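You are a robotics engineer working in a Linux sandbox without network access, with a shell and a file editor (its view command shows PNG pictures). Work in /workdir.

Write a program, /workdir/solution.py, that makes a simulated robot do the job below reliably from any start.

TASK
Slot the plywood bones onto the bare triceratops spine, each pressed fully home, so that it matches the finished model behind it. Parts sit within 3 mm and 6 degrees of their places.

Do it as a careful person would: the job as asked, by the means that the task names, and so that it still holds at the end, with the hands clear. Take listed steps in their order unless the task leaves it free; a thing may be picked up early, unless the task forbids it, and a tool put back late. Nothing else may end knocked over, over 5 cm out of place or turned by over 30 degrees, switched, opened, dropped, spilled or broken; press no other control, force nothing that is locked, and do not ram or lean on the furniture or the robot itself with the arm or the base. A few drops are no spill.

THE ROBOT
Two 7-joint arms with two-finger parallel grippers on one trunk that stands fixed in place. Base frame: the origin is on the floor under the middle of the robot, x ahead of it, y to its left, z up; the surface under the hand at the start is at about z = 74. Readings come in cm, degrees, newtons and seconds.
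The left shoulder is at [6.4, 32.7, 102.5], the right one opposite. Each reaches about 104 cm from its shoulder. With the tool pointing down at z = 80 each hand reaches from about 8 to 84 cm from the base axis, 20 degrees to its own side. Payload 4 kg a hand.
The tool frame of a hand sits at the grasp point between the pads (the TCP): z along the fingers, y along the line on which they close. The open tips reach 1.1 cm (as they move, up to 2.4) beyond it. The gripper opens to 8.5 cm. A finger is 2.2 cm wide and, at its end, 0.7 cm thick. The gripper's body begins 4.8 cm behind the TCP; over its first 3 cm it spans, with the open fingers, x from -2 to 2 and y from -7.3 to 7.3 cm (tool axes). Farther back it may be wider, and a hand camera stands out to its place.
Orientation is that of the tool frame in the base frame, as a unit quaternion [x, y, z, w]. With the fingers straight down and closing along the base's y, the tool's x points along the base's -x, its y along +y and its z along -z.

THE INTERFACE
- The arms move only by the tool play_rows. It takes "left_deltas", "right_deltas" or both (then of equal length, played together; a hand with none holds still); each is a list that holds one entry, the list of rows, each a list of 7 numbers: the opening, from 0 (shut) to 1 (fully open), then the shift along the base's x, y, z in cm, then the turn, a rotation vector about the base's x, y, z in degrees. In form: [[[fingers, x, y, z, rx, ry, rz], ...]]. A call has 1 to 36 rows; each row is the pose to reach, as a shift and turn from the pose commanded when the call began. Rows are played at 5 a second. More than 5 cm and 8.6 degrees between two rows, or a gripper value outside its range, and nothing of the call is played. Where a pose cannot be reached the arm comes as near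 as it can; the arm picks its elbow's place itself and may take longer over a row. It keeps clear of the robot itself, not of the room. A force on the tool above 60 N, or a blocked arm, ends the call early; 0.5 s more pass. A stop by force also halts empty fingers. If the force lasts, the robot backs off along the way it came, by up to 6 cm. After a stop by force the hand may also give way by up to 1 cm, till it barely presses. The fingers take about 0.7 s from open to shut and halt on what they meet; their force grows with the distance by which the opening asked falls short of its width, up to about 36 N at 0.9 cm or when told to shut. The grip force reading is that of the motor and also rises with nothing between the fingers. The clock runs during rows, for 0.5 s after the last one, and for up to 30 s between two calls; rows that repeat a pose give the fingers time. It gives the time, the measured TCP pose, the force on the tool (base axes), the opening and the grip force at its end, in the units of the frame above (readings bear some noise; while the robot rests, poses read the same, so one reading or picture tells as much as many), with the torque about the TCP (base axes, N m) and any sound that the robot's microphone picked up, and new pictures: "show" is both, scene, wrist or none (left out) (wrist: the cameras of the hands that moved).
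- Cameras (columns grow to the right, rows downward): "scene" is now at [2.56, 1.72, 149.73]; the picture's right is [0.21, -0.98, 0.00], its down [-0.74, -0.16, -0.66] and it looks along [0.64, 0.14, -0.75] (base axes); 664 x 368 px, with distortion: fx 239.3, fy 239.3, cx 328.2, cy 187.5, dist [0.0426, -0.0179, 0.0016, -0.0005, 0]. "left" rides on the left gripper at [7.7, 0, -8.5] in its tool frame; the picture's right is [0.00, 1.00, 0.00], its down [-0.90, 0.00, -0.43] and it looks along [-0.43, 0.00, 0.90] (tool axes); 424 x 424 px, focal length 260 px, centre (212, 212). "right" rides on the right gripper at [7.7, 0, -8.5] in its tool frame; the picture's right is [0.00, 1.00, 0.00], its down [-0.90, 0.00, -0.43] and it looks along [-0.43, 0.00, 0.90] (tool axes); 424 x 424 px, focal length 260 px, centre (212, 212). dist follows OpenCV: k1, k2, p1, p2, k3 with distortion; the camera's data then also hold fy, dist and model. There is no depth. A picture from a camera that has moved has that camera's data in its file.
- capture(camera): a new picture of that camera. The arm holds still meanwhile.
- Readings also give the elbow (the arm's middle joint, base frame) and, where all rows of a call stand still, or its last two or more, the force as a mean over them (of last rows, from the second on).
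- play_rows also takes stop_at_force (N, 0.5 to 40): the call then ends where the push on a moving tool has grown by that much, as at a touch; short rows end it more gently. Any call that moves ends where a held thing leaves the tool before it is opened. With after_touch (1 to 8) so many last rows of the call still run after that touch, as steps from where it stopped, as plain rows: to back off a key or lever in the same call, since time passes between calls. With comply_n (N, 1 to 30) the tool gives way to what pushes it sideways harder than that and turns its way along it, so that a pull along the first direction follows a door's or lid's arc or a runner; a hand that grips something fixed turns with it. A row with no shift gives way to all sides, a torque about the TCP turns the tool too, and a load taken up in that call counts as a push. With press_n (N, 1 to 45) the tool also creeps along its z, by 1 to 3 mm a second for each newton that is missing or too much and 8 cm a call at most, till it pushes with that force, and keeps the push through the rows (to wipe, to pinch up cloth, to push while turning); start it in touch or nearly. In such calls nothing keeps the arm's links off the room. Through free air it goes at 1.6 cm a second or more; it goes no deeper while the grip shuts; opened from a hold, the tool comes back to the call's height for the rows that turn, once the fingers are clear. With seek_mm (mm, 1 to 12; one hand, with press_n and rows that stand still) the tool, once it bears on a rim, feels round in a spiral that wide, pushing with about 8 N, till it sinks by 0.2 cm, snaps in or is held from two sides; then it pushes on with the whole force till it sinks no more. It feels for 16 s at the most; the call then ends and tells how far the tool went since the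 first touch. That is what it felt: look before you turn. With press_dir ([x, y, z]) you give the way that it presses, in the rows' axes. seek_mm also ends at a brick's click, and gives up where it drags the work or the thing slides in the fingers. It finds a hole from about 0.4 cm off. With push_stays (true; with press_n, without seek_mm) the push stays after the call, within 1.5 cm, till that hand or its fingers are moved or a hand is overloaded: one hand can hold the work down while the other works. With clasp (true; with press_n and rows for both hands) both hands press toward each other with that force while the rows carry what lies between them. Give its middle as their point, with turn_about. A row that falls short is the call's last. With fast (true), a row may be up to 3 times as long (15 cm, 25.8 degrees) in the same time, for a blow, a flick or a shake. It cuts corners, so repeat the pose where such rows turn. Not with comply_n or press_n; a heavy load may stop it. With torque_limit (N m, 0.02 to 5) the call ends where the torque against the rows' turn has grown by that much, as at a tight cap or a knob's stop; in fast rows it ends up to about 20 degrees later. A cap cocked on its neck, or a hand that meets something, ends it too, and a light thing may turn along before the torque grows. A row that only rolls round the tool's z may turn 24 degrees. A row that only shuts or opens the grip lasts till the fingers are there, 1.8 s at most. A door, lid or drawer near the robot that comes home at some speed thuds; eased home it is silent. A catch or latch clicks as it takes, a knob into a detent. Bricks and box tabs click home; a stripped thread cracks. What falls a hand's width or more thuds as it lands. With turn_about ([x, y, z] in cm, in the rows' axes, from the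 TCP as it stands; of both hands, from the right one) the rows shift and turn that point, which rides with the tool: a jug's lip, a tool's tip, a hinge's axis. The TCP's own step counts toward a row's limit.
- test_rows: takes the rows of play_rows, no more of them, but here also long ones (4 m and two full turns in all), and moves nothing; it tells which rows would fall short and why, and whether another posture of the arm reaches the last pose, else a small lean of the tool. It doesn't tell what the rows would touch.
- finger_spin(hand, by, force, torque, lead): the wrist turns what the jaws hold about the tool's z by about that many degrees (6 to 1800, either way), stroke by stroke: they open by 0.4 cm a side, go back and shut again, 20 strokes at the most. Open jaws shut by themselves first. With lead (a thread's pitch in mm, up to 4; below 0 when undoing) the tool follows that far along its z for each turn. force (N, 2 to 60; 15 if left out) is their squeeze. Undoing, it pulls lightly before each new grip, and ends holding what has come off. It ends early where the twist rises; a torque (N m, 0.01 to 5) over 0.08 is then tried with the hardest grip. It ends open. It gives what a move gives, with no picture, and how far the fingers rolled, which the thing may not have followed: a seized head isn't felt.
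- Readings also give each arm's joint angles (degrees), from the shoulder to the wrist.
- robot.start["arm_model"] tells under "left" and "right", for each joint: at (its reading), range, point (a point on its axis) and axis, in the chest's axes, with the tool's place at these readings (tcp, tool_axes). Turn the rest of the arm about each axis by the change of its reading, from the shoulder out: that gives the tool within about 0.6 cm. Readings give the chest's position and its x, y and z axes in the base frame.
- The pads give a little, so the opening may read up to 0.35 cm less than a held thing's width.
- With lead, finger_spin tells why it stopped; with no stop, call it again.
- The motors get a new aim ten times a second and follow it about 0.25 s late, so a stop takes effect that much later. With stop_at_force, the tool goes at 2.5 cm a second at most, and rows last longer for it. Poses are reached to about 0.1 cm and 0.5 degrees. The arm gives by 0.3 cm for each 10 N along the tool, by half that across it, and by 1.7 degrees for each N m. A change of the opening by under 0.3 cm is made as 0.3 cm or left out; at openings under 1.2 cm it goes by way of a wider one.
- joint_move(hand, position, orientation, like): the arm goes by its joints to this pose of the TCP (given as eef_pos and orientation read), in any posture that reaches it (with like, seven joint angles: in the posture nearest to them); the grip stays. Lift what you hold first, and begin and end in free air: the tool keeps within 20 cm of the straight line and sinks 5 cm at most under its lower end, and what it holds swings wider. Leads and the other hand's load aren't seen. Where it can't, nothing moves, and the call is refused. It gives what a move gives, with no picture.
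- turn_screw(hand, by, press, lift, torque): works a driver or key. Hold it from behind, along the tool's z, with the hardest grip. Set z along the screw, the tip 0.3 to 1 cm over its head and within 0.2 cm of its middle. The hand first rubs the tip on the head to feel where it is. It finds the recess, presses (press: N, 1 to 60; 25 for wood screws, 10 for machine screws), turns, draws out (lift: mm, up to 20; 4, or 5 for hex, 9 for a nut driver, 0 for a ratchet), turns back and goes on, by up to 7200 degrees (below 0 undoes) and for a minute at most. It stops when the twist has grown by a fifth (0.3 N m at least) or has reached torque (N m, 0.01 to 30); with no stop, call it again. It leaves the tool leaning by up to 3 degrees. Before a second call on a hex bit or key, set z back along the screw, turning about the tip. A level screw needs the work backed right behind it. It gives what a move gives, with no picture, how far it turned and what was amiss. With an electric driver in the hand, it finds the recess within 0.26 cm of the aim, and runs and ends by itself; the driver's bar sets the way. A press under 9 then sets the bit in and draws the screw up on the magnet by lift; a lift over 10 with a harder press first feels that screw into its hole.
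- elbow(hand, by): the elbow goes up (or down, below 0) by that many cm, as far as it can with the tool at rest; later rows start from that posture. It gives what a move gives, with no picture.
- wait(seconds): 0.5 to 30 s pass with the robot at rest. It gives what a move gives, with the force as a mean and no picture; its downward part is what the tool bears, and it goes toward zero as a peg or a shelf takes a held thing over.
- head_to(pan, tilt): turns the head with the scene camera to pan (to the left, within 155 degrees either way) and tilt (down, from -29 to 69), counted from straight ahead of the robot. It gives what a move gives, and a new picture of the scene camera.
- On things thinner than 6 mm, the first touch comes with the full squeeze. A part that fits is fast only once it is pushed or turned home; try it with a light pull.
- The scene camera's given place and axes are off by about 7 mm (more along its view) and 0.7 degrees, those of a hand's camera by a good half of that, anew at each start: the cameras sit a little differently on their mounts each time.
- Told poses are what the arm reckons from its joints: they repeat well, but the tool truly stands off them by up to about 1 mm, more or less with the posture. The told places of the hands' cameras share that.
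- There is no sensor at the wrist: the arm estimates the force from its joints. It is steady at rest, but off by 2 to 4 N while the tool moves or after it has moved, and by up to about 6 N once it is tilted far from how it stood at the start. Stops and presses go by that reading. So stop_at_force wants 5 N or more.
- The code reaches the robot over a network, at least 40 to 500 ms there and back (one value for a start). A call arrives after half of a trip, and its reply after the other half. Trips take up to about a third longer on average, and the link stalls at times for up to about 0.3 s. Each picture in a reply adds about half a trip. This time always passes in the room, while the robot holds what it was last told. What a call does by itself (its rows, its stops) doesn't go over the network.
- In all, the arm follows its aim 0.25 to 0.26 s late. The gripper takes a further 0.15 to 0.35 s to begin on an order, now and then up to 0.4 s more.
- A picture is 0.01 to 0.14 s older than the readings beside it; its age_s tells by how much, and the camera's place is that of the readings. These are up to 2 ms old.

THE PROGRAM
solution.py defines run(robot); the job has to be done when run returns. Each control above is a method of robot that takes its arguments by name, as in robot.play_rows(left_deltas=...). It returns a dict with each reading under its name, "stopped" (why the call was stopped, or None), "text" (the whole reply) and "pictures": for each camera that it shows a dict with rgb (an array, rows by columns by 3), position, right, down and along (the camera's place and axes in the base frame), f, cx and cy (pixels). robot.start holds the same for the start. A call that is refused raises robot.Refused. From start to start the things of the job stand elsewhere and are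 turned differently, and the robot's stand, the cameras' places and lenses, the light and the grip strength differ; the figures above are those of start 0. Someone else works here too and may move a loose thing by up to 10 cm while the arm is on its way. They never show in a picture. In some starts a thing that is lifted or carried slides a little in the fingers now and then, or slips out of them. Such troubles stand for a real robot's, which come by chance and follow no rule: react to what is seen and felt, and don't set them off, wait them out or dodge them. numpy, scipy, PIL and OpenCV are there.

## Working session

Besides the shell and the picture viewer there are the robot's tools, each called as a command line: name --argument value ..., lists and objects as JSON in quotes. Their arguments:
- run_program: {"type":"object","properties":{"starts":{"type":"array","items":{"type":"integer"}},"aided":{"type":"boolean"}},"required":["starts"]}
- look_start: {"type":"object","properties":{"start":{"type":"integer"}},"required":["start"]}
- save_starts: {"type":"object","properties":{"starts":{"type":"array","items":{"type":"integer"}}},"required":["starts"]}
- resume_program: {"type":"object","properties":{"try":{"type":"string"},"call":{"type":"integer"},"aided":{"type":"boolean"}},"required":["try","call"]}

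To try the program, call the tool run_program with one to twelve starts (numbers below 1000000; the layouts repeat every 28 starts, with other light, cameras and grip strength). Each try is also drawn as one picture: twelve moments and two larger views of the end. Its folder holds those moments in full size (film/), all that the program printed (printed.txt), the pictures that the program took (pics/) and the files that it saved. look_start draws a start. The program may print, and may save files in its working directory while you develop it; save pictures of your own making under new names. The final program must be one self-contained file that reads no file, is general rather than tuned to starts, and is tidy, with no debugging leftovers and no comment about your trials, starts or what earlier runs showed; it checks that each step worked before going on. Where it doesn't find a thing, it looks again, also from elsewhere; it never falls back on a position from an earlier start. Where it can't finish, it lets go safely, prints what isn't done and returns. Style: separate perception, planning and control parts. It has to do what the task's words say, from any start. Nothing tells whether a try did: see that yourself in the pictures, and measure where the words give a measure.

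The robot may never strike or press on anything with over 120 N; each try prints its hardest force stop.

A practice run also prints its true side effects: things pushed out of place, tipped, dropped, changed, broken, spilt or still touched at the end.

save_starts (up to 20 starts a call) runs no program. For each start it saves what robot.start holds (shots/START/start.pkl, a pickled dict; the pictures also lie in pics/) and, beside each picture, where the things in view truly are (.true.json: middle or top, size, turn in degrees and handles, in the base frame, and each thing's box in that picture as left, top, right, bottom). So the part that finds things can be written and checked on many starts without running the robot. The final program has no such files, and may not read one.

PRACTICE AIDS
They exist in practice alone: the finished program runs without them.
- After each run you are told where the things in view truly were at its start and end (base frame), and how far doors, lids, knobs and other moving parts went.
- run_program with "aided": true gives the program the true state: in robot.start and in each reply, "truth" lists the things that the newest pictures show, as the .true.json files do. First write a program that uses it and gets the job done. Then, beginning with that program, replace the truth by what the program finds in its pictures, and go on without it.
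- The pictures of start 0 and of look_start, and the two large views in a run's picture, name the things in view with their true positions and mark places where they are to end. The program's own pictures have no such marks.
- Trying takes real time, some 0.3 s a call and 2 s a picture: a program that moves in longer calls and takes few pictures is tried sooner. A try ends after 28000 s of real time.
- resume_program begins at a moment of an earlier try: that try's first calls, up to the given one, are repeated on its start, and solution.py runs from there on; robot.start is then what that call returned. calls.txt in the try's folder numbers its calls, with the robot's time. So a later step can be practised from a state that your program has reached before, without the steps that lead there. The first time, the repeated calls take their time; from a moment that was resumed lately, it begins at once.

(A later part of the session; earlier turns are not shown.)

```bash
cd /workdir && cat src/50_control.py src/36_strays.py
```

```text
# ======================================================================================
# Control: moving an arm, gripping and pressing
# ======================================================================================

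MOST_ROWS = 36
TOUCH = 8
MOST_PUSH = 50


class Rig:
    """The robot and its latest readings."""

    def __init__(self, robot):
        self.robot, self.reading = robot, dict(robot.start)

    def call(self, name, **arguments):
        try:
            reply = getattr(self.robot, name)(**arguments)
        except self.robot.Refused as refusal:
            raise Trouble(f"{name} was refused: {refusal}") from refusal
        self.reading.update(reply)
        return reply


class Arm:
    """One arm. aim is the pose that it was last told, link is where its tool is, and width is that of what it holds."""

    def __init__(self, rig, hand):
        self.rig, self.hand, self.found = rig, hand, True
        self.model = ArmModel(rig.robot.start, hand)
        self.bias, self.gap, self.width = np.zeros(3), FULL_GAP, 0.0
        self.aim = self.tool
        self.link, self.mount = Link(self.aim), Link()
        self.calibrated = False

    def read(self, name):
        return np.array(self.rig.reading[f"{self.hand}_{name}"], float)

    @property
    def tool(self):
        return pose(self.read("eef_pos") + self.bias, Rotation.from_quat(self.read("orientation")).as_matrix())

    @property
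    def shape(self):
        return hand_shape(self.width or self.gap)

    @property
    def holding(self):
        return self.gap == 0 and self.read("finger_gap") > PLY / 2 and self.read("grasp_force") > 10

    def check_hold(self):
        if self.width and not self.holding:
            self.aim = self.tool
            raise Trouble(f"the piece slipped out of the {self.hand} hand")
        if self.width:
            self.width = float(self.read("finger_gap"))

    def picture(self):
        """A picture from the hand's camera, whose told place also gives the tool's pose more finely."""
        picture = self.rig.call("capture", camera=self.hand)["pictures"][self.hand]
        self.check_hold()
        self.link.pose = camera_pose(picture) @ inverse(CAMERA)
        self.bias += 0.4 * (self.link.pose[:3, 3] - self.tool[:3, 3])
        step = 0.35 * deviation(self.aim, self.link.pose)
        self.aim = self.aim @ pose(step[:3], turn(step[3:]))
        return picture

    def play(self, poses, **options):
        """Plays the poses as rows. Tells whether all of them ran."""
        while poses:
            turns = [turn_vector(tool[:3, :3] @ self.aim[:3, :3].T) for tool in poses[:MOST_ROWS]]
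            turns = list(itertools.takewhile(lambda vector: np.linalg.norm(vector) < 150, turns))
            rows = [np.r_[self.gap / FULL_GAP, tool[:3, 3] - self.aim[:3, 3], vector].tolist()
                    for tool, vector in zip(poses, turns)]
            reply = self.rig.call("play_rows", **{f"{self.hand}_deltas": [rows]}, **options)
            self.link.pose = self.tool
            self.aim, poses = self.tool if reply["stopped"] else poses[len(rows) - 1], poses[len(rows):]
            self.check_hold()
            if reply["stopped"]:
                return False
        return True

    def follow(self, legs, stride=4.0, **options):
        """Follows paths one after another, pausing at the corners. Tells whether it arrived."""
        poses = []
        for leg in legs:
            poses += thinned(poses[-1] if poses else self.aim, leg, stride) + leg[-1:]
        self.play(poses + poses[-1:], **options)
        if poses and np.any(np.array(separation(self.tool, poses[-1])) > (0.4, 2.0)):
            self.aim = self.tool
            return False
        return True

    def line(self, *goals):
        """Straight paths through these poses."""
        return [line_path(self.model, start, goal, np.zeros(3)) for start, goal in zip((self.aim, *goals), goals)]

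    def feel(self, legs, force=TOUCH):
        """Follows paths slowly, stopping at a touch. Tells whether it arrived."""
        return self.follow(legs, 0.8, stop_at_force=force)

    def open(self, gap):
        self.gap, self.width = gap, 0.0
        self.play([self.aim] * 2)

    def grasp(self, width=PLY):
        """Shuts the fingers. Tells whether they hold something of about that width."""
        self.open(0)
        if self.holding and -0.25 * width - 0.1 < self.read("finger_gap") - width < 0.1 * width + 0.2:
            self.width = float(self.read("finger_gap"))
        return self.width > 0

    def unwind(self, goal, posture):
        """Goes by the joints to a pose, in that posture. Tells whether it could."""
        try:
            self.rig.call("joint_move", hand=self.hand, position=goal[:3, 3].tolist(), like=list(posture),
                          orientation=Rotation.from_matrix(goal[:3, :3]).as_quat().tolist())
        except Trouble:
            return False
        self.aim = self.link.pose = self.tool
        return True

    def raise_elbow(self):
        """Brings the elbow back up if it has swung aside."""
        sunk = self.model.elbow(self.aim)[2] - self.read("elbow")[2]
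        if sunk > 6:
            self.rig.call("elbow", hand=self.hand, by=float(sunk - 1))
            self.link.pose = self.tool
            self.check_hold()

    def press(self, idle):
        """Pushes down harder and harder, giving way sideways, until something snaps home.

        idle is the force that the arm reads when it touches nothing.
        """
        for _ in range(10):
            force = self.read("contact_force") - idle
            step = np.r_[np.clip(0.012 * force[:2], -0.1, 0.1), -0.5]
            if ("snap" in self.rig.reading["text"] or force[2] > MOST_PUSH - 3
                    or not self.play([shifted(self.aim, step * share) for share in (0.5, 1)])):
                break

    def relax(self):
        """Takes the push off without moving what is held."""
        self.play(self.line(self.tool)[0])
# How each colour looks beside the table's, as (log red/green, log blue/green, log brightness):
# its middle, how far light and shade move it either way, and its scatter.
LOOKS = {"rim": ((0.34, -0.42, -0.3), (0.07, -0.12, -0.3), (0.045, 0.07, 0.22)),
         "brown": ((0.41, -0.5, -0.12), (0.08, -0.09, -0.38), (0.04, 0.05, 0.2)),
         "pale": ((0.05, -0.19, 0.5), (0.08, -0.15, -0.37), (0.035, 0.05, 0.22)),
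         "yellow": ((0.21, -0.95, 0.25), (0.08, -0.18, -0.35), (0.06, 0.12, 0.28)),
         "orange": ((0.53, -0.65, 0.0), (0.17, -0.15, -0.45), (0.06, 0.1, 0.24)),
         "green": ((-0.26, -0.55, 0.1), (0.04, -0.1, -0.5), (0.1, 0.11, 0.3)),
         "blue": ((-0.36, 0.33, 0.0), (0.14, -0.09, -0.3), (0.1, 0.1, 0.38))}
SCATTER = {"table": (0.03, 0.035, 0.25), "wood": (0.04, 0.05, 0.2), "grey": (0.04, 0.06, 1), "ply": (0.07, 0.1, 0.35)}
STRAY_STEPS = (7, 5, 4, 3, 2, 2)
CERTAIN = 0.62
OVEREXPOSED = 232


def nearest_shade(shade, colour):
    """The shade of that colour which comes nearest to this one."""
    middle, way, scatter = (np.array(values, np.float32) for values in LOOKS[colour])
    share = ((shade - middle) / scatter ** 2) @ way / ((way / scatter) ** 2).sum()
    return middle + np.clip(share, -1, 1)[..., None] * way


def unclipped(view, colour):
    """The view's shades, with overexposed channels set as that colour would have them."""
    brightest = np.subtract(*LOOKS[colour][:2], dtype=np.float32)
    tint = np.insert(brightest[:2], 1, 0)
    logs = np.insert(view.shade[..., :2], 1, 0, 2) + view.shade[..., 2:]
    clipped = view.rgb > OVEREXPOSED
    red, green, blue = np.moveaxis(np.where(clipped, (logs - tint).max(2, keepdims=True) + tint, logs), 2, 0)
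    return np.dstack([red - green, blue - green, np.where(clipped.any(2), brightest[2], green)])


def colour_cost(view, colour):
    shade, scatter = unclipped(view, colour), np.float32(LOOKS[colour][2])
    return (((shade - nearest_shade(shade, colour)) / scatter) ** 2).sum(2) + 2 * np.log(scatter.prod()) + 1.5


class Clue:
    """For each pixel of a view, how strongly it speaks for (1) or against (-1) a stray piece."""

    def __init__(self, world, view, piece):
        self.view, bodies = view, world.bodies()
        labels, nearness = (image[1::FINE, 1::FINE] for image in render(view, bodies))
        pixels = np.stack(np.meshgrid(*map(np.arange, view.mask.shape[::-1])), -1)
        rays = np.insert((pixels - view.centre) / view.focal, 2, 1, -1) @ view.pose[:3, :3].T
        to_table = (view.pose[2, 3] - TABLE_HEIGHT) / np.maximum(-rays[..., 2], 1e-3)
        self.depth = np.minimum(to_table, 1 / np.maximum(nearness, 1e-4)).astype(np.float32)
        counts = (view.mask > 0) & ((labels > 0) | (world.inside_table(view.pose[:3, 3] + rays * to_table[..., None]) > 1.5))

        expected, scatter = np.zeros_like(view.shade), np.zeros_like(view.shade) + np.float32(SCATTER["table"])
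        for label in np.unique(labels[counts]):
            here = labels == label
            shade, plate = np.median(view.shade[here & counts], 0), bodies[(int(label) - 1) // FACES].plate
            if label and plate.colour in LOOKS:
                expected[here] = nearest_shade(shade, plate.rim if label % FACES else plate.colour)
                scatter[here] = SCATTER["ply"]
            else:
                expected[here], scatter[here] = shade, SCATTER[plate.colour if label else "table"]
        near = np.ones((5, 5), np.uint8)
        scatter = cv2.dilate(scatter, near)
        off = view.shade - np.clip(view.shade, cv2.erode(expected, near), cv2.dilate(expected, near))
        surprise = np.minimum(((off / scatter) ** 2).sum(2), 16)
        face, rim = (np.clip((surprise + 2 * np.log(scatter.prod(2)) - colour_cost(view, colour)) / 6, -1, 1)
                     for colour in (piece.plate.colour, "rim"))
        self.map = (np.maximum(face, np.minimum(np.maximum(rim, surprise / 4 - 3.8), 0.3)) * counts).astype(np.float32)

    def at(self, points, blur):
        """What the view says of these points; nothing where they are hidden."""
        rows = points.reshape(-1, points.shape[-2], 3)
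        hidden = transform(inverse(self.view.pose), rows)[..., 2] > self.view.sample(self.depth, rows) + 0.6
        return (self.view.sample(cv2.GaussianBlur(self.map, (0, 0), blur), rows) * ~hidden).reshape(points.shape[:-1])


def lattice(low, high, step):
    return np.stack(np.meshgrid(*(np.arange(a, b + step / 2, step) for a, b in zip(low, high)), indexing="ij"), -1)


def likely_places(world, clues, lost_at):
    """The few places over the table to which the clues point most."""
    points = lattice((*world.table_top.min(0), TABLE_HEIGHT + 0.6), (*world.table_top.max(0), TABLE_HEIGHT + 15), 0.8)
    said = np.array([clue.at(points, 1.0) for clue in clues])
    total = said.sum(0).clip(0)
    agreed = (2 * total / np.maximum(np.abs(said).sum(0), 1) - 1).clip(0) * total * said.max(0) ** 2
    score = gaussian_filter(agreed, 2, mode="constant")
    score /= 1 + np.linalg.norm(points[..., :2] - lost_at[:2], axis=-1) / 25
    for _ in range(3):
        best = np.unravel_index(score.argmax(), score.shape)
        if score[best] > 0.01:
            yield points[best]
        score[np.linalg.norm(points - points[best], axis=-1) < 6] = 0


@functools.cache
def attitudes(symmetric):
    """Rotations that cover all the ways in which a plate may lie, in groups with the same normal."""
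    groups = []
    for slope in np.arange(0, 91 if symmetric else 181, 15):
        for side in np.linspace(0, 360, int(24 * np.sin(np.radians(slope))) + 1, endpoint=False):
            tipped = turn(UP * side) @ turn((90 + slope, 0, 0))
            groups.append([tipped @ turn((0, spin, 0)) for spin in range(0, 360, 12)])
    return np.array(groups)


def stray_guesses(world, clues, piece, place):
    """The poses near a place in which a piece best covers what the clues show, the best first."""
    step, reach, pad = 0.4, 11, 14
    points = lattice(place - step * (reach + pad), place + step * (reach + pad), step)
    buried = world.above_ground(points) < -0.2
    volumes = np.array([np.where(buried, -1, clue.at(points, 1.5)) for clue in clues], np.float32)
    sights = np.array([unit(place - clue.view.pose[:3, 3]) for clue in clues])
    spots = np.insert(piece.plate.inner_points(0.55), 1, 0, 1) - piece.plate.middle

    def weights(axes):
        return np.abs(sights @ axes[:, 1]).astype(np.float32) + 0.15

    def score(frame):
        cells = ((transform(frame, spots) - points[0, 0, 0]) / step).T
        return weights(frame[:3, :3]) @ [map_coordinates(volume, cells, order=1).mean() for volume in volumes]

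    rough = []
    for group in attitudes(piece.kind not in CARRIERS):
        windows = np.lib.stride_tricks.sliding_window_view(np.tensordot(weights(group[0]), volumes, 1), (2 * reach + 1,) * 3)
        for axes in group:
            sums = windows[tuple((np.round(spots @ axes.T / step).astype(int) + pad).T)].sum(0)
            best = np.array(np.unravel_index(sums.argmax(), sums.shape))
            rough.append((sums.max(), pose(points[tuple(best + pad)], axes)))
    guesses = []
    for frame in distinct(piece.kind, rough, 16):
        for size in (1, 1, 0.5, 0.5, 0.25):
            for move in np.vstack([np.eye(6), -np.eye(6)]) * size:
                frame = max(frame, frame @ pose(0.3 * move[:3], turn(6 * move[3:])), key=score)
        guesses.append((score(frame), frame))
    return [(score(frame), frame @ pose(-piece.plate.middle)) for frame in distinct(piece.kind, guesses, 5)]


def distinct(kind, rated, count):
    """The best of the rated poses that are not alike."""
    kept = []
    for _, frame in sorted(rated, key=lambda entry: -entry[0]):
        if len(kept) == count:
            break
        if not any(np.all(np.array(separation(same, old)) < (1, 22)) for old in kept for same in equivalents(kind, frame)):
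            kept.append(frame)
    return kept


def locate_stray(world, piece, clues, lost_at, usual):
    """Puts a lost piece where the clues most suggest that it lies. Returns how well its edges bear that out.

    usual are poses into which it may have dropped straight down.
    """
    def showing(point):
        return [clue for clue in clues if clue.view.shows(point)][-6:]

    def scenes(guess):
        piece.link.pose, views = guess, [clue.view for clue in showing(transform(guess, piece.plate.middle))]
        for view in views:
            view.slack.pose = np.eye(4)
        return [(view.around(piece.middle, 8), world.bodies() + [piece]) for view in views if len(views) > 1]

    def fitted(guess):
        seen = scenes(guess)
        found = fit(seen, {piece.link: LOOSE_PLAY, **{view.slack: PAIR_PLAY for view, _ in seen}}, STRAY_STEPS)
        rating, face = support(found, [piece]), transform(piece.pose, piece.plate.dots[::7])
        if seen and rating < SURE:
            rating *= min(1 + 0.6 * np.mean([clue.at(face, 1.0) for clue in showing(transform(guess, piece.plate.middle))]), 1)
        return rating * sum(edges.agreement().sum() for edges in found if edges.body is piece), rating, piece.link.pose

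    def glance(guess):
        return support([edges for scene in scenes(guess) for edges in match(*scene, 3)], [piece])

    rough = [guess for place in likely_places(world, clues, lost_at) if len(showing(place)) > 1
             for guess in stray_guesses(world, showing(place), piece, place)]
    best = 0, 0, piece.link.pose
    for guess in distinct(piece.kind, rough, 7) + usual:
        if best[1] < CERTAIN:
            best = max(best, fitted(guess), key=by_first)
    if piece.kind == "frill" and 0.2 < best[1] < CERTAIN:
        middle = transform(best[2], piece.plate.middle)
        spun = [turned_about(best[2], best[2][:3, 1] * angle, middle) for angle in range(15, 360, 15)]
        best = max(best, *map(fitted, sorted(spun, key=glance)[-3:]), key=by_first)
    _, rating, piece.link.pose = best
    return rating
```

```bash
cd /workdir && cat src/45_regrasping.py src/35_estimation.py
```

```text
# ======================================================================================
# Planning for a piece that lies loose: picking it up and passing it from hand to hand
# ======================================================================================

PLATE_NORMAL = np.array([0.0, 1.0, 0.0])
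PAD_HALF = 1.1
HAND_OVER_COST = 1.5
STAND_OFF = 14


class Grasp:
    """The tool's pose in a piece's frame, the width between the pads, and the gap that goes round it."""

    def __init__(self, tool, width=PLY, weakness=0.0):
        self.tool, self.width, self.weakness = tool, width, weakness
        self.gap = min(width + PICK_GAP - PLY, FULL_GAP)


def held_grasp(piece):
    """The grasp with which a piece is held now."""
    return Grasp(inverse(piece.link.pose), piece.carrier.width if piece.carrier.width > 1.5 * PLY else PLY)


def tool_at(tip, forward, closing, width):
    return pose(tip - tip_reach(width) * forward, np.array([np.cross(closing, forward), closing, forward]).T)


def edge_contact(along, aside, half):
    """Where pads of that half width meet an outline from both sides, and how badly they sit."""
    def extremes(width):
        return np.array([along[np.abs(aside) < width].min(), along[np.abs(aside) < width].max()])

    ends = extremes(half)
    touches = [aside[(np.abs(aside) < half) & (np.abs(along - end) < 0.07)] for end in ends]
    skew = max(max(map(min, touches)) - min(map(max, touches)), 0) / (ends[1] - ends[0] + 0.1)
    slope = np.abs(extremes(half + 0.4) - ends).max() / 0.4
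    flaw = 3 * skew + 2 * slope + 0.4 * max(1 - max(map(np.ptp, touches)), 0)
    return ends, flaw if skew < 0.25 and slope < 0.45 else np.inf


def edge_grasps(contact, closing, width, flaw, leans):
    """Grasps of two edges from either face. beyond is how far the tips pass the far face."""
    for normal, lean, beyond in itertools.product((PLATE_NORMAL, -PLATE_NORMAL), leans, (1.0, 0.4, 0, -0.2)):
        sideways, sine, cosine = np.cross(closing, normal), np.sin(np.radians(lean)), np.cos(np.radians(lean))
        tip = (contact + (PLY / 2 + beyond - PAD_HALF * abs(sine)) * normal
               + PAD_HALF * cosine * np.clip(lean / 30, -1, 1) * sideways)
        weakness = flaw + (lean / (30 + 40 * max(beyond, 0))) ** 2 + 0.2 * (beyond < 0.2) + 0.8 * (beyond < 0)
        yield Grasp(tool_at(tip, cosine * normal + sine * sideways, closing, width), width, weakness)


@functools.cache
def all_grasps(kind):
    """Ways to hold a piece by its faces from any side, or by two edges."""
    plate, grasps = SHAPES[kind], []
    border = np.linspace(plate.border, np.roll(plate.border, -1, 0), 3, endpoint=False).reshape(-1, 2)
    for angle in range(0, 360, 10):
        way = turn(PLATE_NORMAL * angle) @ UP
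        side = np.cross(PLATE_NORMAL, way)
        along, across = border @ way[::2], border @ side[::2]
        for offset in np.arange(across.min() + 0.3, across.max() - 0.2, 0.5):
            (ends, flaw), (narrow_ends, narrow_flaw) = (edge_contact(along, across - offset, half) for half in (PAD_HALF, 0.4))
            for depth in (1.2, 2.2, 3.3) * (angle % 20 == 0):
                tool = tool_at(offset * side + (ends[0] + depth) * way, way, PLATE_NORMAL, PLY)
                area = pad_area(plate, tool)
                grasps += [Grasp(tool @ pose(yaw=roll), PLY, 2 * max(1 - area / 3.5, 0) ** 2) for roll in (0, 180) if area > 1]
            if flaw < np.inf and 2 * PLY < ends[1] - ends[0] < FULL_GAP - 1.2:
                may_lean = narrow_flaw < np.inf and np.abs(narrow_ends - ends).max() < 0.2
                grasps += edge_grasps(offset * side + ends.mean() * way, way, ends[1] - ends[0],
                                      flaw + abs(offset - plate.dots.mean(0) @ side) / 10, range(-60, 61, 15) if may_lean else [0])
    return grasps


def seat_cost(world, arm, piece, grasp, seat):
    """How hard it is for an arm to bring a piece into that seat with that grasp; infinite if it can't."""
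    local = transform(inverse(grasp.tool), piece.plate.dots)
    pads = piece.plate.dots[(np.abs(local[:, 0]) < PAD_HALF) & (np.abs(local[:, 2] - tip_reach(PLY) + 1.9) < 1.9)]
    area, tilt = len(pads) * DOT_SPACING ** 2, np.degrees(np.arccos(np.clip(-grasp.tool[2, 2], -1, 1)))
    if grasp.width > PLY or tilt > 55 or area < 0.5:
        return np.inf
    lever = abs(pads[:, 0].mean() - SLOT_ENDS[piece.kind][0]) - (1.5 if piece.kind in CARRIERS else 0.2)
    seated = world.spine.link.pose @ seat
    strain = work_strain(arm.model, seated @ grasp.tool, LOW_HOVER)
    if (lever > (2.5 if piece.kind in CARRIERS else 1.0) or strain == np.inf
            or hand_shape(RELEASE_GAP).clearance(grasp.tool, surrounding_cloud(surroundings(world.group(world.spine), seated))) < 0
            or not has_room(world, seated @ grasp.tool, world.spine, 0.3)):
        return np.inf
    return strain + (tilt / 22) ** 2 + tilt / 60 + 0.5 * max(lever, 0) + 3 * max(1 - area / 3, 0) ** 2


def best_seat(world, arm, piece, grasp, seat):
    """(cost, pose) of the easiest among the poses that fill a seat."""
    return min(((seat_cost(world, arm, piece, grasp, end), end) for end in equivalents(piece.kind, seat)), key=by_first)


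def seating_grasps(world, arm, piece, seat):
    """Grasps with which an arm can seat a piece, as (cost, grasp); the best first."""
    arounds = [surrounding_cloud(surroundings(world.group(world.spine), world.spine.link.pose @ end))
               for end in equivalents(piece.kind, seat)]
    rated = []
    for tilt, side in itertools.product(range(-45, 46, 5), (1, -1)):
        roomy = (Grasp(tool) for _, tool in face_grasps(piece.kind, tilt, side)
                 if min(hand_shape(RELEASE_GAP).clearance(tool, around) for around in arounds) > 0.28)
        rated += [(best_seat(world, arm, piece, grasp, seat)[0], grasp) for grasp in itertools.islice(roomy, 1)]
    return sorted((entry for entry in rated if entry[0] < np.inf), key=by_first)


def hands_fit(given, taken, margin=0.6):
    """Whether one hand can come and take a piece, and the other then let go and leave."""
    if given.tool[:3, 2] @ taken.tool[:3, 2] > 0.85 - margin / 2:
        return False
    for back, (moving, still) in itertools.product((0, 2, 4.5), ((taken, given), (given, taken))):
        tool = moving.tool @ pose((0, 0, -back))
        for gap in (moving.gap, moving.width)[:2 - bool(back)]:
            if hand_shape(still.width).clearance(still.tool, transform(tool, hand_shape(gap).cloud)) < margin:
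                return False
    return True


def meeting(world, holds):
    """(strain, pose of the piece) at which the two (arm, grasp) can both hold it."""
    (_, left), (_, right) = sorted(holds, key=lambda hold: HANDS.index(hold[0].hand))
    across = unit(right.tool[:3, 2] - left.tool[:3, 2])
    forward = left.tool[:3, 2] + right.tool[:3, 2]
    forward = unit(forward if np.linalg.norm(forward) > 0.1 else np.cross(across, (1, 2, 3)))
    own = pose((left.tool[:3, 3] + right.tool[:3, 3]) / 2, np.array([forward, across, np.cross(forward, across)]).T)
    ahead = np.clip(world.table_top[:, 0].min() + 24, 46, 54)
    best = np.inf, None
    for pitch, roll, yaw in itertools.product(range(-180, 180, 20), (0, -20, 20), (0, -25, 25)):
        frame = pose((ahead, 0, 0), turn(UP * yaw) @ turn((roll, 0, 0)) @ turn((0, pitch, 0))) @ inverse(own)
        if max((frame @ grasp.tool)[2, 2] for _, grasp in holds) < 0.2:
            lowest = min(-9, *(hand_shape(grasp.gap).lowest(frame @ grasp.tool) for _, grasp in holds))
            frame = shifted(frame, UP * (CEILING + 0.5 - lowest))
            strain = (abs(roll) + abs(yaw)) / 200
            for (arm, grasp), back in itertools.product(holds, (0, STAND_OFF)):
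                strain += arm.model.strain(frame @ grasp.tool @ pose((0, 0, -back))) / 2 if strain < best[0] else 0
            if strain < best[0]:
                best = strain, frame
    return best


def stand_offs(taker, piece, grasp):
    """Poses from which a hand sees a piece that it is to take over: one from aside, if any, and one from behind."""
    giver, behind = piece.carrier, piece.pose @ grasp.tool @ pose((0, 0, -STAND_OFF))
    aside = [turned_about(behind, behind[:3, 0] * angle, piece.middle) for angle in (40, -40, 25, -25)]
    rated = [(taker.model.strain(tool) + index // 2, tool) for index, tool in enumerate(aside)
             if taker.shape.lowest(tool) > CEILING - 3 and giver.shape.clearance(giver.aim, transform(tool, taker.shape.cloud)) > 2.5]
    return [tool for strain, tool in sorted(rated, key=by_first)[:1] if strain < np.inf] + [behind]


class Relay:
    """Finds the hand-overs after which some hand can seat a piece."""

    def __init__(self, world, arms, piece, seat):
        self.world, self.piece, self.seat = world, piece, seat
        self.other = dict(zip(arms, arms[::-1]))
        self.finals = {arm: seating_grasps(world, arm, piece, seat) for arm in arms}

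    def cheapest(self, arm, held, options, limit):
        """Of the options (cost, grasp) for the other hand, the cheapest that it can take over."""
        best, tried = (limit, None, None), 0
        for cost, grasp in options:
            if cost + HAND_OVER_COST >= best[0] - 0.3 or tried == 6:
                break
            if hands_fit(held, grasp):
                strain, frame = meeting(self.world, ((arm, held), (self.other[arm], grasp)))
                best, tried = min(best, (cost + HAND_OVER_COST + strain, grasp, frame), key=by_first), tried + 1
        return best

    def between(self, arm, held, limit):
        """Options (cost, grasp) with which the other hand can hold a piece while this one takes it anew."""
        finals = [grasp for _, grasp in self.finals[arm][:4]]
        ways = np.array([finals[0].tool[:3, 2], held.tool[:3, 2]])
        opposed = sorted(all_grasps(self.piece.kind), key=lambda grasp: grasp.weakness + (ways @ grasp.tool[:3, 2] + 0.2).clip(0).sum())
        usable = (grasp for grasp in opposed[:600:3] if hands_fit(held, grasp) and any(hands_fit(grasp, final) for final in finals))
        return sorted(((grasp.weakness + self.cheapest(self.other[arm], grasp, self.finals[arm], limit)[0], grasp)
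                       for grasp in itertools.islice(usable, 6)), key=by_first)

    def plan(self, arm, held, limit=IMPOSSIBLE, twice=True):
        """(cost, grasp for the other hand, where they meet); no grasp where this hand is to keep the piece."""
        best = min(best_seat(self.world, arm, self.piece, held, self.seat)[0], limit), None, None
        best = min(best, self.cheapest(arm, held, self.finals[self.other[arm]], best[0]), key=by_first)
        if twice and self.finals[arm] and best[0] > self.finals[arm][0][0] + 2 * HAND_OVER_COST + 1.5:
            best = min(best, self.cheapest(arm, held, self.between(arm, held, best[0]), best[0]), key=by_first)
        return best


def sweep(shift, height):
    """The shifts along a move and a rise after it."""
    return np.vstack([np.linspace(0, shift, int(np.linalg.norm(shift) / 0.4) + 2),
                      np.linspace(shift, shift + UP * height, int(height / 0.4) + 2)])


class Clutter:
    """What stands around a loose piece."""

    def __init__(self, world, piece):
        self.world, self.piece, self.own = world, piece, cloud([piece])
        ground = world.ground()
        plywood, blocks = cloud([body for body in world.bodies() if body not in ground + [piece]]), cloud(ground)
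        self.plywood, self.blocks = (points[np.linalg.norm(points - piece.middle, axis=1) < 38] for points in (plywood, blocks))
        self.rise = min(self.plywood[:, 2].max(initial=piece.middle[2] + 3), CEILING) - self.own[:, 2].min()

    def clear(self, gap, tool, shifts, also=()):
        """Whether the hand touches nothing at these shifts from a pose; its tips may rest on the ground."""
        shape = hand_shape(gap)
        if self.world.above_ground(transform(tool, shape.corners) + shifts[:, None, None]).min() < -0.06:
            return False
        return all(shape.clearance(shifted(tool, shift), points) > margin
                   for shift in shifts for points, margin in ((self.plywood, 0.2), (self.blocks, -0.06), *also))

    def passable(self, arm, gap, tool, shift, also=()):
        """Whether the hand can go from a pose by a shift, and then up and away."""
        return (work_strain(arm.model, shifted(tool, shift), 3) < np.inf
                and self.clear(gap, tool, sweep(shift, self.rise + 2)[::2], also))

    def entry(self, arm, gap, tool, also=()):
        """The shift back from a pose at which the hand can come down to it, or None."""
        return next((shift for shift in np.outer((2.5, 0, 5, 9), -tool[:3, 2]) if self.passable(arm, gap, tool, shift, also)), None)

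    def friction(self, shifts):
        """How hard the piece rubs on things while it goes by these shifts."""
        middle = self.piece.middle + shifts[-1] / 2
        near = self.plywood[np.linalg.norm((self.plywood - middle)[:, :2], axis=1) < 6 + np.linalg.norm(shifts[-1, :2]) / 2]
        room = self.piece.plate.distances(transform(inverse(self.piece.pose), near - shifts[:, None])).min(1, initial=1)
        room = np.minimum(room, self.world.above_ground(self.own[::4] + shifts[:, None]).min(1))
        return 3 * np.clip(min(room[0], 0) - 0.06 - room, 0, None).sum() + np.clip(0.3 - room, 0, 0.3).sum() / 10

    def exits(self):
        """Moves that free the piece for a rise, as (cost, shift); the best first."""
        ways = [turn(UP * side) @ (np.cos(slope), 0, np.sin(slope)) for side in range(0, 360, 20) for slope in (0.1, 0.5, 1.0)]
        ways += [sign * axis for axis in self.piece.pose[:3, :3].T for sign in (1, -1) if sign * axis[2] > 0.05]
        shifts = [np.zeros(3)] + [way * length for way in ways for length in (1.5, 3, 5.5, 9)]
        return sorted(((self.friction(sweep(shift, self.rise)) + np.linalg.norm(shift) / 15, shift) for shift in shifts), key=by_first)


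class Pickup:
    """A way to move a loose piece: the tool comes down at the shift entry from its pose, and leaves by the shift leave."""

    def __init__(self, arm, grasp, tool, entry, leave, cost):
        self.arm, self.grasp, self.tool, self.entry, self.leave, self.cost = arm, grasp, tool, entry, leave, cost


def repeats(tool, failed):
    """How many of the failed tool poses are much like this one."""
    return sum(np.all(np.array(separation(tool, old)) < (1.5, 25)) for old in failed)


def plan_pickup(world, arms, piece, seat, failed):
    """The best way to lift a loose piece so that it can be seated, or None. failed are tool poses to shun."""
    clutter, relay, frame = Clutter(world, piece), Relay(world, arms, piece, seat), piece.pose
    exits, candidates = [entry for entry in clutter.exits() if entry[0] < 4], []
    for arm in arms:
        onward = HAND_OVER_COST + min((cost for cost, _ in relay.finals[relay.other[arm]]), default=4.5)
        for cost, grasp in relay.finals[arm] + [(grasp.weakness + onward, grasp) for grasp in all_grasps(piece.kind)]:
            tool = frame @ grasp.tool
            if tool[2, 2] < -0.3 and hand_shape(grasp.width).lowest(tool) > TABLE_HEIGHT - 0.06:
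                own = work_strain(arm.model, tool, 3) + 1 + tool[2, 2] + 3 * repeats(tool, failed)
                candidates.append((own + cost, own, arm, grasp, tool))
    best, tried = None, 0
    for hope, own, arm, grasp, tool in sorted(candidates, key=by_first):
        limit = best.cost if best else IMPOSSIBLE
        if hope > limit - 0.5 or tried == 12:
            break
        if not all(clutter.clear(gap, tool, np.zeros((1, 3))) for gap in (grasp.gap, grasp.width)):
            continue
        entry = clutter.entry(arm, grasp.gap, tool, [(clutter.own, 0.3)])
        ways = exits[:5] + [(cost, shift) for cost, shift in exits[5:] if unit(shift) @ tool[:3, 2] < -0.75][:5]
        leave = entry is not None and next((way for way in ways if clutter.passable(arm, grasp.width, tool, way[1])), None)
        if leave:
            tried, cost = tried + 1, own + grasp.weakness + leave[0]
            cost += relay.plan(arm, grasp, limit - cost, twice=tried < 4 or not best)[0]
            if cost < limit - 1e-6:
                best = Pickup(arm, grasp, tool, entry, leave[1], cost)
    return best


def in_slot(world, piece, seat):
    """The pose that fills a seat and just over which the piece stands, or None."""
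    for end in equivalents(piece.kind, seat):
        off = deviation(*(frame @ pose(slot_end(piece.kind)) for frame in (world.spine.link.pose @ end, piece.pose)))
        if np.linalg.norm(off[:2]) < 0.3 and off[2] < 1 and np.linalg.norm(off[3:]) < 5:
            return end
    return None


def free_place(world, arm, piece):
    """A tool pose at which a held piece touches the table, well away from everything else."""
    things = cKDTree(cloud([body for body in world.bodies() if body is not piece])[:, :2])
    spots = lattice((30, -50, TABLE_HEIGHT), (70, 50, TABLE_HEIGHT), 4).reshape(-1, 3)
    room = np.minimum(things.query(spots[:, :2])[0], world.inside_table(spots) - 3)
    tools = [pose(spot + UP * load_points(world, arm)[:, 2].max(), tool_axes(arm.model.heading(spot))) for spot in spots]
    return min(zip(room, tools), key=lambda entry: work_strain(arm.model, entry[1], 15) - min(entry[0], 15))[1]


SURE, FAIR = 0.5, 0.38
STANDING = (2, 2, 0.06, 0.1, 0.1, 5)
MOUNT_PLAY = (0.4, 0.4, 0.7, 0.5, 0.5, 0.5)
ARM_PLAY = (0.04, 0.04, 0.04, 0.07, 0.07, 0.07)
PAIR_PLAY = (0.12, 0.12, 0.12, 0.15, 0.15, 0.15)
GRIP_PLAY = (0.6, 0.08, 0.6, 0.5, 8, 0.5)
SEAT_PLAY = (0.05, 0.05, 0.05, 0.7, 0.7, 0.7)
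LOOSE_PLAY = (1, 1, 1, 15, 15, 15)
# How a piece may have slid between the pads: along its x and z, and about its normal.
SLIDES = ((0, 0, 0), (0, -1, 0), (0, 0, 14), (0, 0, -14), (1.2, 0, 0), (-1.2, 0, 0))


def best_fit(scenes, freedom, guesses, rate, reaches=WIDE_STEPS):
    """Fits from one guess ({link: pose}) after another and keeps the best fit, if it is a fair one."""
    for view, _ in scenes:
        view.slack.pose = np.eye(4)
    before = {link: link.pose for link in freedom}
    best, kept = FAIR, before
    for guess in guesses:
        for link in freedom:
            link.pose = guess.get(link, before[link])
        rating = rate(fit(scenes, freedom, reaches))
        if rating > best:
            best, kept = rating, {link: link.pose for link in freedom}
        for link in freedom:
            link.pose = kept[link]
        if best > SURE:
            break
    return kept is not before


def board_support(found, group, view=None):
    """A board counts as seen only if both its wood and its plywood are."""
    plywood = support(found, group[1:], view) if len(group) > 1 else 1
    return np.sqrt(support(found, group[:1], view) * plywood)


def table_outline(view):
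    """The corners (x, y) of the table's top, from a picture of all of it."""
    xs, ys = np.arange(10.0, 135), np.arange(-95.0, 96)
    grid = np.stack(np.broadcast_arrays(xs[:, None], ys, TABLE_HEIGHT), -1)
    plain = (view.sample(view.likeness("grey"), grid) > 0) & (np.abs(view.sample(view.shade[..., 2], grid)) < 0.55)
    _, parts = cv2.connectedComponents(cv2.morphologyEx(plain.astype(np.uint8), cv2.MORPH_OPEN, np.ones((5, 5))))
    middle = parts[30:75, 60:130]
    rows, columns = np.nonzero(parts == np.bincount(middle[middle > 0], minlength=1).argmax())
    return cv2.convexHull(np.c_[xs[rows], ys[columns]].astype(np.float32))[:, 0]


def can_stand(world, board, place):
    """Whether a pose is on the table, clear of the other boards, and not yet ruled out."""
    if any(separation(place, old)[0] < 6 for old in board.not_at):
        return False
    core = transform(place, 0.8 * board.fixed[0].plate.cloud * (1, 1, 0) + UP)
    return board is world.model or (world.inside_table(place[:3, 3]) > 7 and all(
        other.fixed[0].distances(core).min() > 0 for other in world.boards if other.found))


def survey(world, view):
    """Finds roughly where the boards stand, in a picture of the whole table."""
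    if world.table_top is None:
        world.table_top = table_outline(view)
    low, high = world.table_top.min(0), world.table_top.max(0)
    for board in [world.spine, *world.holders, world.model]:
        group = world.group(board)
        if not board.found:
            area = ((high[0] - 40, low[1]), (high[0] + 5, high[1])) if board is world.model else (low, (88, high[1]))
            for score, place in search(view, colour_samples(group, board.link.pose), board.height, *area, 1.0, 10):
                if score > 0.1 and can_stand(world, board, place):
                    board.link.pose, board.found = place, True
                    break
        if board.found:
            view.hide([transform(body.pose, body.plate.points) for body in group], 1)


def board_guesses(world, board, view):
    """Where a board was, and then where the colours suggest that it is now."""
    was = board.link.pose
    samples = colour_samples(world.group(board), was)
    yield {board.link: was}
    for _, place in search(view, samples, board.height, was[:2, 3] - 13, was[:2, 3] + 13, 0.5, 3):
        yield {board.link: place}
        if board not in world.holders:
            yield {board.link: place @ pose((2 * BASE_OFFSET, 0, 0), yaw=180)}


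def locate(world, board, view, play):
    """Measures where a board stands, if the view shows it."""
    group = world.group(board)
    board.level()
    was = board.link.pose
    seen = best_fit([(view, group)], {board.link: STANDING, view.slack: play}, board_guesses(world, board, view),
                    lambda found: board_support(found, group))
    if seen and (board.origin is None or separation(was, board.link.pose)[0] > 2):
        board.origin = board.link.pose
    return seen


def calibrate(world, mount, sightings):
    """Measures a camera's mount from (view, board) pairs in which the boards stood still."""
    scenes = [(view, world.group(board)) for view, board in sightings]
    freedom = {mount: MOUNT_PLAY, **{board.link: STANDING for _, board in sightings},
               **{view.slack: ARM_PLAY for view, _ in sightings}}
    return best_fit(scenes, freedom, [{}], lambda found: min(board_support(found, group, view) for view, group in scenes))


def rib_evidence(world, view):
    """For each order of the ribs, how well the finished model in this view bears it out."""
    evidence = {}
    for ribs in itertools.permutations(RIBS):
        world.dress_model(ribs)
        found = match(view, world.model.fixed, 2)
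        evidence[ribs] = sum((edges.agreement() - 0.4).sum() for edges in found)
    return evidence


def gauge(world, piece, own, other):
    """Measures the spine and a piece held over it, with the holding hand's camera and the other's."""
    spine, mounted = world.group(world.spine), world.on(world.spine)
    world.spine.level()
    for bone in mounted:
        bone.link.pose = bone.seat
    freedom = {world.spine.link: STANDING, piece.link: GRIP_PLAY, other.slack: PAIR_PLAY,
               **{bone.link: SEAT_PLAY for bone in mounted}}
    guesses = [{piece.link: piece.link.pose @ pose((x, 0, z), turn((0, angle, 0)))} for x, z, angle in SLIDES]
    return best_fit([(view, spine + [piece]) for view in (own, other)], freedom, guesses,
                    lambda found: min(board_support(found, spine), 1.2 * support(found, [piece])))


def gauge_held(world, piece, views, by_faces):
    """Measures how a piece lies in a hand. The first view is that hand's own."""
    freedom = {piece.link: GRIP_PLAY if by_faces else LOOSE_PLAY, **{view.slack: PAIR_PLAY for view in views[1:]}}
    guesses = [{piece.link: piece.link.pose @ pose((x, 0, z), turn((0, angle, 0)))} for x, z, angle in SLIDES]
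    return best_fit([(view.around(piece.middle, 8), world.bodies()) for view in views], freedom, guesses,
                    lambda found: support(found, [piece]))


def gauge_seated(world, piece, view):
    """Measures how a released piece sits on the spine."""
    spine = world.group(world.spine)
    freedom = {world.spine.link: STANDING, piece.link: (0.1, 0.1, 0.6, 1, 4, 1), view.slack: PAIR_PLAY}
    guesses = [{piece.link: shifted(piece.link.pose, UP * height)} for height in (0, 1.2)]
    return best_fit([(view, spine)], freedom, guesses,
                    lambda found: min(board_support(found, spine), 1.2 * support(found, [piece])))
```

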